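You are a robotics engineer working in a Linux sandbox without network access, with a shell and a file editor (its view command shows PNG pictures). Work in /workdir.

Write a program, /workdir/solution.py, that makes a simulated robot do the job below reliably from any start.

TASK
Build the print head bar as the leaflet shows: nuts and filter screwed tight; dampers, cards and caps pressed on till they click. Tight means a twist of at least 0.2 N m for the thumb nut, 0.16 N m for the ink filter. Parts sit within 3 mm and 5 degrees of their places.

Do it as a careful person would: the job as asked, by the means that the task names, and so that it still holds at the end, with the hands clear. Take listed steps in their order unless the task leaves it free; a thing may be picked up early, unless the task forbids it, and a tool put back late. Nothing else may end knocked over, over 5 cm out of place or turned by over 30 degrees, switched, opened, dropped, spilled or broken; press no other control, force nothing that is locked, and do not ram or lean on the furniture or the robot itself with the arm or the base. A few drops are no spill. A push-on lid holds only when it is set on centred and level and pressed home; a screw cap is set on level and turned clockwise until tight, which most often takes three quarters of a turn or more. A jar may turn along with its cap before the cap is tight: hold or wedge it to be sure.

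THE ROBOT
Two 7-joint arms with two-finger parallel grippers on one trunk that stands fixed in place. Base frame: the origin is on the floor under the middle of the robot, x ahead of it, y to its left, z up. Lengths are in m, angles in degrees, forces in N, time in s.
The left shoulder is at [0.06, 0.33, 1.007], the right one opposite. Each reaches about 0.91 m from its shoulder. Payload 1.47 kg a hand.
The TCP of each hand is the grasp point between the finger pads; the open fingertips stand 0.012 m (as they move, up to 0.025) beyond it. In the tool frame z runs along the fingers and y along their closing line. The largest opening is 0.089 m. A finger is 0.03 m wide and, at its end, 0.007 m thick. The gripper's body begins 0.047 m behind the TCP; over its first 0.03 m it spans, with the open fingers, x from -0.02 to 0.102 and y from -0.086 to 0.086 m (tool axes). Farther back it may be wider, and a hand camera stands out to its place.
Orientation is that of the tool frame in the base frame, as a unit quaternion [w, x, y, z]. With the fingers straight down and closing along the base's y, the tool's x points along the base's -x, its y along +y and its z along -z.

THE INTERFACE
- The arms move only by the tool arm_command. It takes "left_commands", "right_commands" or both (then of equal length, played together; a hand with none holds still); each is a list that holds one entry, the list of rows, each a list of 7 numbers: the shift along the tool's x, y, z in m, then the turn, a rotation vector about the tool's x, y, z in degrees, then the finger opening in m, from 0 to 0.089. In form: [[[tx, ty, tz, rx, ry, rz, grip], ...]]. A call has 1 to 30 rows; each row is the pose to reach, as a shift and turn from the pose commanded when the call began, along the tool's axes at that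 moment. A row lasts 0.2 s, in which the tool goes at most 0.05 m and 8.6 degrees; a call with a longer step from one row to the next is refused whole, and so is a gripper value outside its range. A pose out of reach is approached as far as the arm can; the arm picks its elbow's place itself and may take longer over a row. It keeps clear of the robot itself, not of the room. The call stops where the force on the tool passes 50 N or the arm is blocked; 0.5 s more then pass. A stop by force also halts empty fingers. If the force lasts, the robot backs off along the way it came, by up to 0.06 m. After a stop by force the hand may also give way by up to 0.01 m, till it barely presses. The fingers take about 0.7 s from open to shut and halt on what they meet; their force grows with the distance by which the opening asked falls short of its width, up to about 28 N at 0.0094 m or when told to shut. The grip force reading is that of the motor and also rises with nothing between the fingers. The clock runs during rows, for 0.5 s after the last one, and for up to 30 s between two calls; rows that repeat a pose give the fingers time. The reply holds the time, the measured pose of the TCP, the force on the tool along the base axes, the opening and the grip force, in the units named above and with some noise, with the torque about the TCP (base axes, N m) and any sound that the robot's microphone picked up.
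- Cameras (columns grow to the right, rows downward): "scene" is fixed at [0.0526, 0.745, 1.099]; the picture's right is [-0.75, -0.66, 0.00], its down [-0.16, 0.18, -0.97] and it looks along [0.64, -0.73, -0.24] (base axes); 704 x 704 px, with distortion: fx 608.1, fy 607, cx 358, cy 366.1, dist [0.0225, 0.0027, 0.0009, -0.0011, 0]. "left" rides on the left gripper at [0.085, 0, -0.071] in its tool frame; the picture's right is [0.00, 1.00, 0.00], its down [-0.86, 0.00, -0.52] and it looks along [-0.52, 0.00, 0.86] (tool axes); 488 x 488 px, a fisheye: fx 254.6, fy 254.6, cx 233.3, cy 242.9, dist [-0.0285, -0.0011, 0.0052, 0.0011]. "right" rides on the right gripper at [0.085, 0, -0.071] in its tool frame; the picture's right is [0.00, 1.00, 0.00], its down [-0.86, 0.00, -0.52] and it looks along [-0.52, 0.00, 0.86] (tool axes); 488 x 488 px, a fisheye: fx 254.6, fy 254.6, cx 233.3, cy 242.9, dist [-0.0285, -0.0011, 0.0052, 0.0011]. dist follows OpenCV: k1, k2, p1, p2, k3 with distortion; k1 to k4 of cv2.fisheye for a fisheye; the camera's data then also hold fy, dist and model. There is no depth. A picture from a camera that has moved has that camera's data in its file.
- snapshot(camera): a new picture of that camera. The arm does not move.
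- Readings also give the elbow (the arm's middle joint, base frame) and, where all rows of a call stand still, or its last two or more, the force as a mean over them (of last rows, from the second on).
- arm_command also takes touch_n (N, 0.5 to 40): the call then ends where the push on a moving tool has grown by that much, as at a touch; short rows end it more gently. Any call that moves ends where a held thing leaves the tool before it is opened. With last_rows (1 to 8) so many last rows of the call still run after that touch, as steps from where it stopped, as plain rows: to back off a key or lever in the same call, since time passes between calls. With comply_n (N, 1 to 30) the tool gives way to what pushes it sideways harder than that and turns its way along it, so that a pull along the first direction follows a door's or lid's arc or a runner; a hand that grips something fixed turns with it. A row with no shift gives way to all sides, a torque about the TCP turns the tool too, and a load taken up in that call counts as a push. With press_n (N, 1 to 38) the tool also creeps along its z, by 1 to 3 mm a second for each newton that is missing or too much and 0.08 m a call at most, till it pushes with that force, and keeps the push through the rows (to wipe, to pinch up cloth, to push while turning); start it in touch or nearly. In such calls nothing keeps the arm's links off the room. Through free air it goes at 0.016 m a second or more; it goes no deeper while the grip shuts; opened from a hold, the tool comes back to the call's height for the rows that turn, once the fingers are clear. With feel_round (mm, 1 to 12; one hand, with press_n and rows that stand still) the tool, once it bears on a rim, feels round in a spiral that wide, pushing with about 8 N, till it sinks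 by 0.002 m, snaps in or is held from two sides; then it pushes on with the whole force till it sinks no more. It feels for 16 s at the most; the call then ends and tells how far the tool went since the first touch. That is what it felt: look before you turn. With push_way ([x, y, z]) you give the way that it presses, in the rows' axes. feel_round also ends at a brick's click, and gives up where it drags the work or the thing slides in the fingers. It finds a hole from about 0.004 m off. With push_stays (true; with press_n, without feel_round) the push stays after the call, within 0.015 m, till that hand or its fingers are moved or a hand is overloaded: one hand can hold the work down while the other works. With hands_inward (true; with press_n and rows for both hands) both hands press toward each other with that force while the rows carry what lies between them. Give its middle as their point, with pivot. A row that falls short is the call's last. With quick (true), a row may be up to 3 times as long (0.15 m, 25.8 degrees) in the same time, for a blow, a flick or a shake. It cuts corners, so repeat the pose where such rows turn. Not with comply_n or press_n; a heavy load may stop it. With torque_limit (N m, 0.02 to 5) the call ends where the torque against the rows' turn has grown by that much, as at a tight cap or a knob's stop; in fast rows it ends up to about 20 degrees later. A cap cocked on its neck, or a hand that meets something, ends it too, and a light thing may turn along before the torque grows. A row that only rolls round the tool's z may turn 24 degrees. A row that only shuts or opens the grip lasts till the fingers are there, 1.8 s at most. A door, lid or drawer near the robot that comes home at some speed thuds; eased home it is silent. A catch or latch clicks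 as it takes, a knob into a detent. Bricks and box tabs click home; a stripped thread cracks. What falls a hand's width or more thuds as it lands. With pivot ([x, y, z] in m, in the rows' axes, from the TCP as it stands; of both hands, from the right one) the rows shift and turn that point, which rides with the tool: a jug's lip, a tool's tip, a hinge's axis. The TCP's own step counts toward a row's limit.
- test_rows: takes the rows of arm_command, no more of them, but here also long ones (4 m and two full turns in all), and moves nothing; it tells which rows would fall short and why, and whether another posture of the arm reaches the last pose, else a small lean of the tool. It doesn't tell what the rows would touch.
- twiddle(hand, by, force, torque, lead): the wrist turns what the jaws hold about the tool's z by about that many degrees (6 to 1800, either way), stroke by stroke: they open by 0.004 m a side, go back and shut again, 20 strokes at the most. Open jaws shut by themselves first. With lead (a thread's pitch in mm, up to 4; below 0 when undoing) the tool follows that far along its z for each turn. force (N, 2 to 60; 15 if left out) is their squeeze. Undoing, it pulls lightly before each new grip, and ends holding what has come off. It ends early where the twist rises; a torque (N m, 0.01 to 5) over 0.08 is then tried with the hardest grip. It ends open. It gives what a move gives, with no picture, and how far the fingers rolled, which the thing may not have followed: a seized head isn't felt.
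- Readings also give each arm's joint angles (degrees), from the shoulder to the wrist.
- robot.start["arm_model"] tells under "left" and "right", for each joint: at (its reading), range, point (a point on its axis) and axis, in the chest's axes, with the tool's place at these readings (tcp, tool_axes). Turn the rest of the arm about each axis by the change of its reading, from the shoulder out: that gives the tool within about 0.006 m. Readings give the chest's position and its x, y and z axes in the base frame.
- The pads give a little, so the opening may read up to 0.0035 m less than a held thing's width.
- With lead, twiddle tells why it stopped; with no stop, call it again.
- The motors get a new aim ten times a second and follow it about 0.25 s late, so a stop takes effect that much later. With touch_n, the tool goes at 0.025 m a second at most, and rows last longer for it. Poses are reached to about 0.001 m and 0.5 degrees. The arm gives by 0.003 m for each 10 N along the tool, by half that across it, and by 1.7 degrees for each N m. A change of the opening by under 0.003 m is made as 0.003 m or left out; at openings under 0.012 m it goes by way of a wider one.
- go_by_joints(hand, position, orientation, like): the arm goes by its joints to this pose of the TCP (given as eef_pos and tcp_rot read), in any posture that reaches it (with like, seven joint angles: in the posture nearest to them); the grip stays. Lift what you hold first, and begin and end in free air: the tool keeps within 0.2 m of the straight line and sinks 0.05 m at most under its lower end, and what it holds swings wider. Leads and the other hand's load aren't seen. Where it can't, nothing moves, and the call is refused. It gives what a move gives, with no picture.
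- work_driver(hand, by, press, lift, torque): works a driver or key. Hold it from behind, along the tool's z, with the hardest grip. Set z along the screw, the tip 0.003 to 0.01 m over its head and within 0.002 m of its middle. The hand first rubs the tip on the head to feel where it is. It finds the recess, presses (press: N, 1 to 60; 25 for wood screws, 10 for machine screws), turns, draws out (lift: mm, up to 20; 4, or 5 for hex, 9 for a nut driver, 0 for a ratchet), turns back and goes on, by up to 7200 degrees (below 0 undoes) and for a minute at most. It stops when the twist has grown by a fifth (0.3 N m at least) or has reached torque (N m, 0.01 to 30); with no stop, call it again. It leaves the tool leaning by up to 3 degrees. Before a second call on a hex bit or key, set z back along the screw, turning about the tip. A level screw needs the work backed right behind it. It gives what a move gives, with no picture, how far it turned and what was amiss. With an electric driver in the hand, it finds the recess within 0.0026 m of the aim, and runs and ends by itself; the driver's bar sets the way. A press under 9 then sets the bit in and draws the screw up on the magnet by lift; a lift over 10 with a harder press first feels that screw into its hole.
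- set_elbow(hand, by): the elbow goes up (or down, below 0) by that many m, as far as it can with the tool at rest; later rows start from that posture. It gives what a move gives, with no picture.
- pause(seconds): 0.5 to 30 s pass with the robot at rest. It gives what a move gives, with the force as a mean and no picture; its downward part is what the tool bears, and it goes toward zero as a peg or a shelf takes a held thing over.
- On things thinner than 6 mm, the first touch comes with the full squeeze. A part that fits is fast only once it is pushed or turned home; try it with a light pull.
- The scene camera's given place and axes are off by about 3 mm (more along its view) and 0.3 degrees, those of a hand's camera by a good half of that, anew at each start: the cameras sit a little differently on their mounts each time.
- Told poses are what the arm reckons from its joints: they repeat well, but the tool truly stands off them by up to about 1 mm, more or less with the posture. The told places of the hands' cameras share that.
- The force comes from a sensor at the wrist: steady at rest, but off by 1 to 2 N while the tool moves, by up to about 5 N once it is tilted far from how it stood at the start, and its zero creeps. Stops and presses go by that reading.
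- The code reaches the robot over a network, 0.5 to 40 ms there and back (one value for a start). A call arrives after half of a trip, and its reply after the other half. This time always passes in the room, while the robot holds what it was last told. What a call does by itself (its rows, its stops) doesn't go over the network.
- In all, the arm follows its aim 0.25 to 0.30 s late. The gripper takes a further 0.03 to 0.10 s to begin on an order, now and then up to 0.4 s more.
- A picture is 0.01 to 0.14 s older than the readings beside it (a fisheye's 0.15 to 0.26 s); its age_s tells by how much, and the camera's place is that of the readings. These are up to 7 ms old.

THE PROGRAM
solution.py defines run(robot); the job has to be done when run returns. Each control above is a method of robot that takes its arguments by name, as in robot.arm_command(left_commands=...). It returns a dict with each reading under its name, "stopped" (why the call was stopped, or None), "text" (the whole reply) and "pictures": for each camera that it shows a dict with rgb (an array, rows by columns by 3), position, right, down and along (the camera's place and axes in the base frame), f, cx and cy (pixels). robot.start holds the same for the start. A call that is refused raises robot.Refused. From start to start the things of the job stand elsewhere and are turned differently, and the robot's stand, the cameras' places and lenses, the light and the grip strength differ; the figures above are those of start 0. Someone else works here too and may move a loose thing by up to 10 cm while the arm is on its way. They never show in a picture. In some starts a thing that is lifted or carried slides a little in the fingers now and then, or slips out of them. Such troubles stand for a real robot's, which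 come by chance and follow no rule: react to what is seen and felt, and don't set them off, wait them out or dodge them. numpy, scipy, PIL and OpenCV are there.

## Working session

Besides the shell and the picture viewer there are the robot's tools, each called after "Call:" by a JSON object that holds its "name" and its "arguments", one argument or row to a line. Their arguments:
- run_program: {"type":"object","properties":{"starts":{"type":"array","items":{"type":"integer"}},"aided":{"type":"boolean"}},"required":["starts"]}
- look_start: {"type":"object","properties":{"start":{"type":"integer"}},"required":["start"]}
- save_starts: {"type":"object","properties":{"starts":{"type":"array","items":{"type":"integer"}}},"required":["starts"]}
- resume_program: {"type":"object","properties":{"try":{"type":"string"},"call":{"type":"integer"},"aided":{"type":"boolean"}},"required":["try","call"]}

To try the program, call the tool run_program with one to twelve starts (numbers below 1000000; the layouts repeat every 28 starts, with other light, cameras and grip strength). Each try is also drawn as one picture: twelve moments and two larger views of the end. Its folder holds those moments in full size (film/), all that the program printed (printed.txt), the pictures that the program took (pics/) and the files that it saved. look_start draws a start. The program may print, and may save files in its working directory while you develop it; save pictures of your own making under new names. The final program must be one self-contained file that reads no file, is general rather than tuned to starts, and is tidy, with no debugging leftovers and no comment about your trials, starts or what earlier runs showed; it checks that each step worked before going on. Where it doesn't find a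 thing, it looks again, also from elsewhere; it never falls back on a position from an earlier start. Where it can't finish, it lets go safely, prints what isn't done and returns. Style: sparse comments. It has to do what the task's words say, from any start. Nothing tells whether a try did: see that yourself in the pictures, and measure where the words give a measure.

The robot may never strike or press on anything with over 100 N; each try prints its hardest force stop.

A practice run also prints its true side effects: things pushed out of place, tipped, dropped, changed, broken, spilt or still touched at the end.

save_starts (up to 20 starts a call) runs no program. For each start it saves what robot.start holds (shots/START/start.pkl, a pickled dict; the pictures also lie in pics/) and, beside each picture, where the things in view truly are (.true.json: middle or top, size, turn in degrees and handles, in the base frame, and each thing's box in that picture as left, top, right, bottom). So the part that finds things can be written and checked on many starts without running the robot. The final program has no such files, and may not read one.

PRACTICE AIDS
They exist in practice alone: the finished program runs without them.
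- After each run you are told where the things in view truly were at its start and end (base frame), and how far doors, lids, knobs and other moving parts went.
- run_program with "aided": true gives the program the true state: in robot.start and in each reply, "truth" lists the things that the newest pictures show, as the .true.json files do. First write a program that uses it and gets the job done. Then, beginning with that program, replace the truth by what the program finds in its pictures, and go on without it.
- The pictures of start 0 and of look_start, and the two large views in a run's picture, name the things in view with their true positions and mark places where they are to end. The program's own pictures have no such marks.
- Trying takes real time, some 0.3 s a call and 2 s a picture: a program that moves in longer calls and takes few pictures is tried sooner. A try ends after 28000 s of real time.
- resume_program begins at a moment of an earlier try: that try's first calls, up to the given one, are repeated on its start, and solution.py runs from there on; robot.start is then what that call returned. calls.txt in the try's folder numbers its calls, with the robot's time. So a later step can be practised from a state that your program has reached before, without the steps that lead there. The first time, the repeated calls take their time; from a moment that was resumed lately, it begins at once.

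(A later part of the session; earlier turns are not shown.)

```bash
cd /workdir/dev; cat vis.py
```

```text
import cv2
import numpy as np
from scipy.spatial import ConvexHull
from scipy.spatial.transform import Rotation

TABLE_Z = 0.74
UP = np.array([0.0, 0.0, 1.0])


# ---------------------------------------------------------------- poses

def pose(p=(0, 0, 0), rot=None):
    T = np.eye(4)
    T[:3, 3] = p
    if rot is not None:
        T[:3, :3] = rot
    return T


def turn(axis, degrees):
    return Rotation.from_euler(axis, degrees, degrees=True).as_matrix()


def flat(x, y, z, yaw=0.0):
    return pose((x, y, z), turn('z', yaw))


def apply(T, points):
    return np.asarray(points, float) @ T[:3, :3].T + T[:3, 3]


def twist(v):
    """The pose for a shift in m and a rotation vector in radians."""
    return pose(v[:3], Rotation.from_rotvec(v[3:]).as_matrix())


def unit(v):
    return v / np.maximum(np.linalg.norm(v, axis=-1, keepdims=True), 1e-12)


def yaw_of(T):
    return float(np.degrees(np.arctan2(-T[0, 1], T[1, 1])))


inv = np.linalg.inv


# ---------------------------------------------------------------- shapes (written in mm)

COLOURS = dict(
    table=(110, 140, 158), black=(42, 44, 46), pad=(32, 33, 32), slot=(45, 55, 62), dark=(78, 78, 80),
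    steel=(150, 148, 142), white=(185, 185, 178), socket=(225, 225, 212), green=(35, 105, 55),
    card=(22, 70, 38), red=(165, 45, 42), blue=(40, 75, 150), purple=(95, 50, 130),
    orange=(195, 110, 45), yellow=(185, 155, 35), brass=(135, 105, 25), ochre=(95, 70, 25), rack=(70, 72, 76))


class Solid:
    """A convex body of one colour; `edges` tells whether its outline is used for fitting."""

    def __init__(self, corners, colour, edges=True):
        self.corners = np.asarray(corners, float) / 1000
        self.planes = np.unique(ConvexHull(self.corners).equations.round(7), axis=0)
        self.colour = np.array(COLOURS[colour], float)
        self.edges = edges
        self.middle = self.corners.mean(0)
        self.radius = np.linalg.norm(self.corners - self.middle, axis=1).max()

    def entry(self, origin, rays):
        """How far each ray goes before it enters the solid."""
        out = np.full(len(rays), np.inf)
        to = self.middle - origin
        near = to @ to - (rays @ to) ** 2 < self.radius ** 2
        if near.any():
            slope = rays[near] @ self.planes[:, :3].T
            slope[np.abs(slope) < 1e-9] = 1e-9
            t = -(self.planes[:, :3] @ origin + self.planes[:, 3]) / slope
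            first, last = np.where(slope < 0, t, 0).max(1), np.where(slope > 0, t, np.inf).min(1)
            out[near] = np.where((first < last) & (first > 0), first, np.inf)
        return out


def box(dx, dy, z0, z1, colour, x=0.0, y=0.0, edges=True):
    return Solid([(x + a * dx / 2, y + b * dy / 2, z) for a in (-1, 1) for b in (-1, 1) for z in (z0, z1)],
                 colour, edges)


def drum(rings, colour, x=0.0, y=0.0, edges=True):
    """A round body from (height, diameter) pairs."""
    a = np.arange(24) * np.pi / 12
    return Solid([(x + 0.503 * d * np.cos(t), y + 0.503 * d * np.sin(t), z) for z, d in rings for t in a],
                 colour, edges)


def first_hit(bodies, origin, rays):
    """The solid that each ray meets first (an index into the flat list, -1 for none)."""
    depth, which, k = np.full(len(rays), np.inf), np.full(len(rays), -1), 0
    for solids, T in bodies:
        o, d = (origin - T[:3, 3]) @ T[:3, :3], rays @ T[:3, :3]
        for solid in solids:
            t = solid.entry(o, d)
            which[t < depth] = k
            depth = np.minimum(depth, t)
            k += 1
    return which


# ---------------------------------------------------------------- pictures

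MOUNT = pose((0.085, 0, -0.071), np.array([[0, 1, 0], [-0.8565, 0, -0.5162], [-0.5162, 0, 0.8565]]).T)


class View:
    """A picture of a hand camera. `mount` is the camera's true pose in its told pose."""

    def __init__(self, pic, mount=np.eye(4)):
        self.told = pose(pic['position'], np.array([pic['right'], pic['down'], pic['along']]).T)
        self.tool = self.told @ inv(MOUNT)
        self.focal = np.array([pic['f'], pic['fy']])
        self.centre = np.array([pic['cx'], pic['cy']])
        self.k = pic['dist']
        self.remount(mount)
        self.rgb = np.asarray(pic['rgb'], np.float32)
        self.size = np.array(self.rgb.shape[1::-1])
        self.balance()

    def remount(self, mount):
        self.T = self.told @ mount
        self.origin = self.T[:3, 3]

    def bend(self, angle):
        t = angle * angle
        return 1 + t * (self.k[0] + t * (self.k[1] + t * (self.k[2] + t * self.k[3])))

    def project(self, points):
        q = (points - self.origin) @ self.T[:3, :3]
        r = np.hypot(q[..., 0], q[..., 1]) + 1e-12
        angle = np.arctan2(r, q[..., 2])
        return q[..., :2] * (angle * self.bend(angle) / r)[..., None] * self.focal + self.centre

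    def rays(self, pixels):
        q = (np.asarray(pixels, float) - self.centre) / self.focal
        r = np.linalg.norm(q, axis=-1) + 1e-12
        angle = r
        for _ in range(5):
            angle = r / self.bend(angle)
        return np.concatenate([q * (np.sin(angle) / r)[..., None], np.cos(angle)[..., None]], -1) @ self.T[:3, :3].T

    def on_level(self, pixels, z):
        d = self.rays(pixels)
        return self.origin + d * ((z - self.origin[2]) / np.minimum(d[..., 2], -1e-3))[..., None]

    def shows(self, pixels, margin=6):
        """Inside the lens circle and not behind the gripper's body."""
        u, v = pixels[..., 0], pixels[..., 1]
        return ((u > margin) & (u < self.size[0] - margin) & (v > margin) & (v < 0.78 * self.size[1])
                & (np.linalg.norm(pixels - self.centre, axis=-1) < 0.52 * self.size[0] - margin))

    def sample(self, pixels):
        shape = pixels.shape[:-1]
        at = pixels.reshape(-1, 2).astype(np.float32)
        n = len(at)
        at = np.concatenate([at, np.zeros((-n % 1024, 2), np.float32)]).reshape(-1, 1024, 2)
        out = cv2.remap(self.rgb, at, None, cv2.INTER_LINEAR, borderMode=cv2.BORDER_REPLICATE)
        return out.reshape(-1, 3)[:n].reshape(*shape, 3)

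    def balance(self):
        """Scale the colours so that the bench top has its usual one."""
        grid = np.stack(np.meshgrid(*[np.arange(10, s, 8.0) for s in self.size]), -1).reshape(-1, 2)
        at, seen = self.on_level(grid, TABLE_Z), self.sample(grid)
        top = self.shows(grid) & (np.abs(at[:, 0] - 0.70) < 0.2) & (np.abs(at[:, 1]) < 0.55) & (seen.sum(1) > 150)
        if top.sum() > 30:
            blue = (seen[top, 2] - seen[top, 0]) / seen[top].sum(1)
            bench = seen[top][blue > 0.6 * np.percentile(blue, 90)]
            if len(bench) > 10:
                self.rgb = self.rgb * (COLOURS['table'] / np.median(bench, 0)).astype(np.float32)


class Outline:
    """Points on the visible outlines of a body, each with the colour step expected across it."""

    def __init__(self, view, solids, T, others=(), spacing=3.0):
        self.view = view
        eye = apply(inv(T), view.origin)
        points, tangents, owner = [np.zeros((0, 3))], [np.zeros((0, 3))], []
        self.index = []
        for k, solid in enumerate(solids):
            q = (apply(T, solid.corners) - view.origin)
            ahead = unit(q.mean(0))
            if not solid.edges or (q @ ahead).min() < 0.005:
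                continue
            right = unit(np.cross(view.T[:3, 1], ahead))
            plane = q @ np.array([right, np.cross(ahead, right)]).T / (q @ ahead)[:, None]
            ring = ConvexHull(plane).vertices
            path = solid.corners[np.r_[ring, ring[0]]]
            run = np.r_[0, np.cumsum(np.linalg.norm(np.diff(unit(path - eye), axis=0), axis=1))] * view.focal[0]
            n = max(8, int(run[-1] / spacing))
            at = (np.arange(n) + 0.5) * run[-1] / n
            i = np.searchsorted(run, at) - 1
            share = (at - run[i]) / (run[i + 1] - run[i])
            points.append(path[i] + share[:, None] * (path[i + 1] - path[i]))
            tangents.append(unit(path[i + 1] - path[i]))
            owner += [k] * n
            self.index += [(k, ring[a], ring[(a + 1) % len(ring)], s) for a, s in zip(i, share)]
        points, tangents, owner = np.vstack(points), np.vstack(tangents), np.array(owner, int)
        pixels = view.project(apply(T, points))
        along = unit(view.project(apply(T, points + 1e-4 * tangents)) - pixels)
        normals = along[:, ::-1] * (1, -1)
        bodies = [(solids, T), *others]
        colours = np.array([s.colour for group, _ in bodies for s in group] + [COLOURS['table']])
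        hits = first_hit(bodies, view.origin, np.vstack([view.rays(pixels + k * normals) for k in (-1, 1, 2.5)]))
        inner, outer, beyond = hits.reshape(3, -1)
        a, b = colours[owner], colours[outer]
        # the colour mix that tells the two sides apart best, whatever their shading
        spread = 0.09 * (a[:, :, None] * a[:, None] + b[:, :, None] * b[:, None]) + 80 * np.eye(3)
        mix = np.linalg.solve(spread, (a - b)[..., None])[..., 0]
        contrast = (mix * (a - b)).sum(1)
        keep = view.shows(pixels) & (inner == owner) & (outer == beyond) & (contrast > 1.5)
        self.points, self.normals, self.owner = points[keep], normals[keep], owner[keep]
        self.mix = mix[keep] / contrast[keep, None]
        self.index = np.array(self.index).reshape(-1, 4)[keep]

    def pixels(self, T):
        return self.view.project(apply(T, self.points))

    def steps(self, pixels, gap=1.3):
        """The colour step across the outline at these pixels, about 1 where it is as expected."""
        across = self.view.sample(pixels - gap * self.normals) - self.view.sample(pixels + gap * self.normals)
        return (across * self.mix).sum(-1)

    def search(self, T, reach):
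        """Where the nearest strong edge lies for each point, and how well it shows."""
        pixels = self.pixels(T)
        offsets = np.arange(-reach, reach + 0.01, 0.5)
        steps = self.steps(pixels + offsets[:, None, None] * self.normals, 1.0)
        peak = (steps[1:-1] >= steps[:-2]) & (steps[1:-1] > steps[2:])
        rank = np.where(peak, steps[1:-1] * (1 - 0.4 * (offsets[1:-1, None] / reach) ** 2), -1)
        i, n = rank.argmax(0) + 1, np.arange(len(pixels))
        before, top, after = steps[i - 1, n], steps[i, n], steps[i + 1, n]
        shift = offsets[i] + 0.25 * (before - after) / np.minimum(before - 2 * top + after, -1e-6)
        weight = np.where(rank.max(0) > 0.1, np.clip(top / 0.4, 0, 1), 0)
        return pixels + np.where(weight > 0, shift, 0)[:, None] * self.normals, weight

    def misfit(self, T, edges):
        return ((self.pixels(T) - edges) * self.normals).sum(1)


def solve(misfit, weight, x, prior, scale, rounds=4):
    """Robust least squares; `prior` holds each unknown's expected spread about zero."""
    for _ in range(rounds):
        r = misfit(x)
        J = np.stack([(misfit(x + e * 1e-3) - r) / 1e-3 for e in np.diag(prior)], 1)
        w = weight / (1 + (r / scale) ** 2) ** 2 / 1.5 ** 2
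        x = x - prior * np.linalg.solve(J.T @ (J * w[:, None]) + np.eye(len(x)), J.T @ (w * r) + x / prior)
    return x


def fit(view, solids, T, others, spread, pivot=(0, 0, 0), reaches=(5, 3, 2)):
    """Refine a body's pose. `spread`: how far it may be off along (mm) and about (degrees) its axes.
    Gives the pose and the share of its outline that shows."""
    prior = np.r_[np.array(spread[:3]) / 1000, np.radians(spread[3:])] + 1e-7
    before, after = T @ pose(pivot), inv(pose(pivot))
    x = np.zeros(6)
    for reach in reaches:
        outline = Outline(view, solids, T, others)
        if len(outline.points) < 8:
            return T, 0.0
        edges, weight = outline.search(T, reach)
        x = solve(lambda v: outline.misfit(before @ twist(v) @ after, edges), weight, x, prior, reach / 3)
        T = before @ twist(x) @ after
    return T, float(np.mean(weight * (np.abs(outline.misfit(T, edges)) < 1.0)))


def resembles(seen, colour):
    """Whether pixels have this colour, under any shading."""
    colour = np.asarray(colour, float)
    level = (seen * colour).sum(-1) / (colour * colour).sum(-1)
    off = np.linalg.norm(seen - level[..., None] * colour, axis=-1)
    size = np.linalg.norm(colour, axis=-1)
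    tint = np.linalg.norm(colour - colour.mean(-1, keepdims=True), axis=-1) / size
    return (off < 9 + (0.075 + 0.3 * tint) * level * size) & (level > 0.45) & (level < 1.5 + 60 / size + tint)


def likeness(view, solids, T, others):
    """The share of a body's area that shows in its own colours."""
    corners = view.project(apply(T, np.vstack([s.corners for s in solids])))
    axes = [np.linspace(lo, hi, 24) for lo, hi in zip(corners.min(0), corners.max(0))]
    grid = np.stack(np.meshgrid(*axes), -1).reshape(-1, 2)
    grid = grid[view.shows(grid)]
    if not len(grid):
        return 0.0
    hit = first_hit([(solids, T), *others], view.origin, view.rays(grid))
    own = np.isin(hit, [k for k, s in enumerate(solids) if s.edges])
    if own.sum() < 10:
        return 0.0
    return float(resembles(view.sample(grid[own]), np.array([s.colour for s in solids])[hit[own]]).mean())


def sweep(view, solids, rest, others, spots, yaws, under=()):
    """For each spot on the bench, the best outline score of a body resting there, and its yaw."""
    best, best_yaw = np.full(len(spots), -1.0), np.zeros(len(spots))
    tiles = np.floor(spots[:, :2] / 0.04)
    for tile in np.unique(tiles, axis=0):
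        here = np.flatnonzero((tiles == tile).all(1))
        middle = spots[here].mean(0)
        gap = np.clip(0.0017 * view.focal[0] / np.linalg.norm(middle - view.origin), 1.3, 4)
        for k, yaw in enumerate(yaws):
            if k % 4 == 0:
                T = flat(*middle, np.mean(yaws[k:k + 4])) @ rest
                outline = Outline(view, solids, T, [(under, T), *others], spacing=2 * gap)
            if len(outline.points) < 10:
                continue
            points = apply(flat(0, 0, 0, yaw) @ rest, outline.points)
            score = np.clip(outline.steps(view.project(points + spots[here, None]), gap), -0.3, 0.8).mean(1)
            better = score > best[here]
            best[here[better]], best_yaw[here[better]] = score[better], yaw
    return best, best_yaw
```

```bash
cd /workdir/dev; cat world.py; cat arm.py; cat devtools.py; cat build.py; cat e3.py
```

```text
from vis import *  #local


# ---------------------------------------------------------------- the things of the job (mm, z up from the foot)

DECK, MANIFOLD, SOCKET = 26.5, 48.7, 37.4
PORT_X, SOCKET_X, ROW_X, STUD_Y = -57.8, 52.9, 17.4, 120.0
HEAD_SLOTS = [(ROW_X, -22), (ROW_X, 66), (-ROW_X, -66), (-ROW_X, 22)]
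SOCKET_YS = (66, 22, -22, -66)
PORT_YS = dict(blue=-85, red=-45, purple=-5, orange=35, yellow=85)


def plate_solids():
    solids = [box(147.5, 269.5, DECK - 8, DECK, 'steel', edges=False), box(147.5, 269.5, DECK, DECK + 0.02, 'steel'),
              box(25.5, 189, DECK, DECK + 2, 'green', SOCKET_X), box(23.6, 209, DECK, MANIFOLD, 'dark', PORT_X)]
    solids += [box(14.9, 46.7, DECK, DECK + 0.05, 'slot', x, y) for x, y in HEAD_SLOTS]
    for y in SOCKET_YS:
        solids += [box(10.9, 36, DECK + 2, SOCKET, 'socket', SOCKET_X, y),
                   box(3.5, 26.4, SOCKET, SOCKET + 0.05, 'dark', SOCKET_X, y)]
    for colour in ('blue', 'red', 'purple', 'orange'):
        solids.append(drum([(MANIFOLD, 20.8), (MANIFOLD + 0.05, 20.8)], colour, PORT_X, PORT_YS[colour]))
    for colour, size, height, shade in (('blue', 5, 9, 'steel'), ('red', 5, 9, 'steel'), ('yellow', 9, 8, 'steel'),
                                        ('purple', 14, 0.1, 'black'), ('orange', 12, 0.1, 'black')):
        solids.append(drum([(MANIFOLD, size), (MANIFOLD + height, size)], shade, PORT_X, PORT_YS[colour], False))
    for y in (-STUD_Y, STUD_Y):
        solids += [drum([(DECK, 14), (DECK + 3.6, 14)], 'steel', 0, y, False),
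                   drum([(DECK, 5.5), (DECK + 18, 5.5)], 'steel', 0, y, False)]
    return solids


def knob(foot, foot_colour, z0, z1, size, bevel, colour, foot_shows=True):
    return [drum([(z0, size - 2.5), (z0 + 1.3, size), (z1 - bevel, size), (z1, size - 2 * bevel)], colour),
            drum([(0, foot), (z0, foot)], foot_colour, edges=foot_shows)]


class Kind:
    """A kind of part. The jaws close along its y, on `width`, with their tips `grip` above its foot.
    `key` is a point of its first solid to look for; `rack` is what it stands in, `lift` above the bench."""

    def __init__(self, name, solids, width, grip, key, yaws=(0,), rack=(), lift=0.0, play=14):
        self.name, self.solids, self.rack, self.yaws = name, solids, list(rack), list(yaws)
        self.width, self.grip, self.lift, self.play = width / 1000, grip / 1000, lift / 1000, play / 1000
        self.key = np.array(key) / 1000
        self.round = len(self.yaws) == 1
        self.height = max(s.corners[:, 2].max() for s in solids)


HALF_TURN = range(-90, 90, 5)
PLATE = Kind('base plate', plate_solids(), 0, 0, (0, 0, 0), range(-30, 30, 2))
HEAD = Kind('print head', [drum([(37.2, 4.4), (43.7, 4.4), (44.7, 3.4)], 'white'), box(26, 52, 12.7, 16.3, 'steel'),
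                           box(18.7, 44, 16.3, 37.2, 'black'), box(13, 45, 0, 12.7, 'ochre', edges=False)],
            44, 24.5, (0, 0, 43), HALF_TURN, [box(44, 110, -6, 8, 'rack', edges=False)], 6, 12)
BRIDGE = Kind('clamp bridge',
              [Solid([(a * x, b * 7.5, z) for a in (-1, 1) for b in (-1, 1) for x, z in ((90, 7), (50, 33.5))], 'red'),
               box(255, 15, 0, 7, 'red')], 15, 23, (0, 0, 33), range(-90, 90, 2), play=12)
NUT = Kind('thumb nut', knob(13.4, 'brass', 16, 29.3, 25.5, 1.6, 'brass'), 25, 17, (0, 0, 28))
DAMPER = Kind('ink damper', [drum([(20.6, 13.2), (23.9, 13.2), (24.6, 11.8)], 'black'),
                             drum([(0, 15.9), (20, 15.9), (20.6, 14.7)], 'white')], 16, 8, (0, 0, 24.5))
CARD = Kind('driver card', [box(3.4, 35.6, 8.6, 47.8, 'card'), box(12, 21.5, 22, 43.5, 'dark', edges=False),
                            box(1.6, 24, 0, 8.6, 'ochre', edges=False)],
            36, 35, (0, 0, 47), HALF_TURN, [box(36, 90, -6, 8, 'rack', edges=False)], 6, 7)
BLUE_CAP = Kind('blue cap', knob(14, 'steel', 10, 28, 17.4, 1.7, 'blue', False), 17.5, 13, (0, 0, 26))
RED_CAP = Kind('red cap', knob(14, 'steel', 10, 28, 17.4, 1.7, 'red', False), 17.5, 13, (0, 0, 26))
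HOLDER = [drum([(-6, 44), (14, 44)], 'rack', edges=False)]
SENSOR = Kind('level sensor', knob(12, 'steel', 21.2, 40, 16.4, 1.4, 'purple', False), 16.5, 24, (0, 0, 38),
              rack=HOLDER, lift=6)
HEATER = Kind('ink heater', knob(10, 'dark', 21.4, 43.8, 14.6, 1.3, 'orange', False), 15, 25, (0, 0, 42),
              rack=HOLDER, lift=6)
FILTER = Kind('ink filter', knob(23, 'black', 6, 41.3, 29.4, 3.7, 'yellow'), 29.5, 18, (0, 0, 39))


def fingertip(opening):
    """How far the fingertips stand beyond the TCP."""
    return 0.0248 - 0.056 + np.sqrt(0.056 ** 2 - (opening / 2 - 0.0085) ** 2)


def fingers(opening):
    tip, w, solids = 1000 * fingertip(opening), 500 * opening + 0.05, []
    for s in (1, -1):
        solids += [box(30, 5.8, tip - 42, tip, 'pad', 0, s * (w + 4.36)),
                   box(29.4, 1.46, tip - 41, tip, 'pad', 0, s * (w + 0.73)),
                   box(15.3, 6.55, tip - 42, tip - 10.1, 'pad', 0, s * (w + 10.53)),
                   box(28, 44, tip - 75, tip - 36, 'pad', 0, s * (w + 22), edges=False)]
    return solids


def detect(view, kind, others, near=None, within=0.0, most=6):
    """The parts of this kind that stand upright in a picture, best first: (score, pose)."""
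    x, y = np.meshgrid(np.arange(0.46, 0.88, 0.002), np.arange(-0.56, 0.56, 0.002))
    spots = np.stack([x.ravel(), y.ravel(), np.full(x.size, TABLE_Z + kind.lift)], 1)
    if near is not None:
        spots = spots[np.linalg.norm(spots[:, :2] - near[:2], axis=1) < within]
    pixels = view.project(spots + kind.key)
    keep = view.shows(pixels) & resembles(view.sample(pixels), kind.solids[0].colour)
    spots = spots[keep]
    if not len(spots):
        return []
    score, yaw = sweep(view, kind.solids, np.eye(4), others, spots, kind.yaws, kind.rack)
    found = []
    for _ in range(most):
        k = score.argmax()
        if score[k] < 0.2:
            break
        T = flat(*spots[k], yaw[k])
        around = [(kind.rack, T), *others]
        T, shown = fit(view, kind.solids, T, around, (3, 3, 0, 0, 0, 0 if kind.round else 5))
        found.append((shown, likeness(view, kind.solids, T, around), float(score[k]), T))
        score[np.linalg.norm(spots - spots[k], axis=1) < 0.02] = -1
    return found
from world import *  #local


# ---------------------------------------------------------------- the arms

SHOULDER = dict(left=np.array([0.06, 0.33, 1.007]), right=np.array([0.06, -0.33, 1.007]))
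POSTURE = [20, 30, -15, 95, 5, 50, 0]
OPEN = 0.089


def attitude(heading, lean):
    """Fingers down, the camera toward `heading`, the fingertips leaning that way by `lean`."""
    return turn('z', heading) @ turn('y', -lean) @ np.diag([1.0, -1.0, -1.0])


def raised(T, height):
    return pose(UP * height) @ T


class Arm:
    def __init__(self, robot, side):
        self.robot, self.side = robot, side
        self.sign = 1 if side == 'left' else -1
        self.mount, self.skew, self.grip = np.eye(4), np.eye(4), OPEN
        self.read(robot.start)

    def read(self, reply):
        w, x, y, z = reply[self.side + '_tcp_rot']
        self.told = pose(reply[self.side + '_eef_pos'], Rotation.from_quat([x, y, z, w]).as_matrix())
        self.force = np.array(reply[self.side + '_ft_force'])
        self.opening = reply[self.side + '_opening']
        self.joints = reply[self.side + '_joint angles']
        trace(self, reply)  #dev
        return reply

    @property
    def tool(self):
        return self.told @ self.skew

    def stretch(self, T):
        """The distance from shoulder to wrist that a tool pose needs; the arm is straight at 0.648 m."""
        w = T[:3, 3] - 0.247 * T[:3, 2] - SHOULDER[self.side]
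        along = w @ T[:3, 2]
        return np.hypot(along, np.linalg.norm(w - along * T[:3, 2]) - 0.076)

    def command(self, rows, **options):
        rows = [[*map(float, row), float(self.grip)] for row in rows]
        return self.read(self.robot.arm_command(**{self.side + '_commands': [rows]}, **options))

    def rows(self, path, step):
        """Rows through the poses of `path`, in steps of at most `step` m."""
        rows, here, base = [], self.tool, inv(self.tool)
        for goal in path:
            shift = goal[:3, 3] - here[:3, 3]
            swing = Rotation.from_matrix(here[:3, :3].T @ goal[:3, :3]).as_rotvec()
            n = int(max(np.linalg.norm(shift) / step, np.degrees(np.linalg.norm(swing)) / 8)) + 1
            for k in range(1, n + 1):
                T = base @ pose(here[:3, 3] + shift * k / n, here[:3, :3] @ Rotation.from_rotvec(swing * k / n).as_matrix())
                rows.append(np.r_[T[:3, 3], Rotation.from_matrix(T[:3, :3]).as_rotvec(degrees=True)])
            here = goal
        return rows

    def move(self, *path, step=0.04, grip=None, settle=1, **options):
        self.grip = self.grip if grip is None else grip
        rows = self.rows(path, step)
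        if len(rows) + settle > 30:
            if len(path) > 1:
                self.move(*path[:-1], step=step, **options)
            else:
                self.command(rows[:len(rows) // 2][:30], **options)
            return self.move(path[-1], step=step, settle=settle, **options)
        return self.command(rows + rows[-1:] * settle, **options)

    def jaws(self, opening):
        self.grip = float(np.clip(opening, 0, OPEN))
        return self.command([np.zeros(6)])

    def swing_to(self, T):
        """Go by the joints, into the usual posture."""
        x, y, z, w = Rotation.from_matrix(T[:3, :3]).as_quat()
        self.read(self.robot.go_by_joints(hand=self.side, position=T[:3, 3].tolist(), orientation=[w, x, y, z],
                                          like=POSTURE))

    def look(self):
        view = View(self.robot.snapshot(camera=self.side)['pictures'][self.side], self.mount)
        view.hand = (fingers(self.opening), view.tool)
        self.skew = inv(self.told) @ view.tool
        keep(self, view)  #dev
        return view
import pickle, time, os
np.set_printoptions(precision=2, suppress=True, linewidth=200)
_log = open('log.txt', 'w', buffering=1)
_views = []
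class _N: calls = 0; pics = 0; clock = 0
def note(*a): print(*a, file=_log)
def _extra(r):
    keys = ('clock', 'left_', 'right_', 'chest', 'left joints', 'right joints')
    return ' | '.join(l for l in r['text'].split('\n') if not l.startswith(keys))
def trace(arm, r):
    T = arm.told @ arm.skew
    _N.clock = r.get('clock', 0)
    note(f"    [{_N.calls}] t={_N.clock} {arm.side[0]} p={(T[:3,3]*1000).round(1)} F={arm.force} M={r[arm.side+'_wrist_torque']} w={arm.opening*1000:.1f} g={r[arm.side+'_gripper_force']} j={np.round(arm.joints).astype(int)}", r['stopped'] or '', _extra(r))
def keep(arm, view):
    _views.append(dict(n=_N.pics, call=_N.calls, side=arm.side, mount=arm.mount.copy(), opening=arm.opening, told=arm.told.copy()))
    note(f'    [{_N.calls}] picture {_N.pics}')
    _N.pics += 1
    pickle.dump(_views, open('views.pkl', 'wb'))
class Counted:
    def __init__(s, robot): s._r = robot; s.start = robot.start; s.Refused = robot.Refused
    def __getattr__(s, k):
        f = getattr(s._r, k)
        def g(**kw):
            _N.calls += 1
            return f(**kw)
        return g
import sys,re
mode=sys.argv[1]; main=sys.argv[2:] or ['job.py']
out=[]
for f in ['vis.py']+(['devtools.py'] if mode!='final' else [])+['world.py','arm.py']+main:
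    for l in open('/workdir/dev/'+f):
        if l.rstrip().endswith('#local'): continue
        if mode=='final' and l.rstrip().endswith('#dev'): continue
        out.append(l)
s=re.sub(r'\n{4,}','\n\n\n',''.join(out))
compile(s,'solution.py','exec')
open('/workdir/solution.py','w').write(s)
def run(robot):
    robot = Counted(robot)
```

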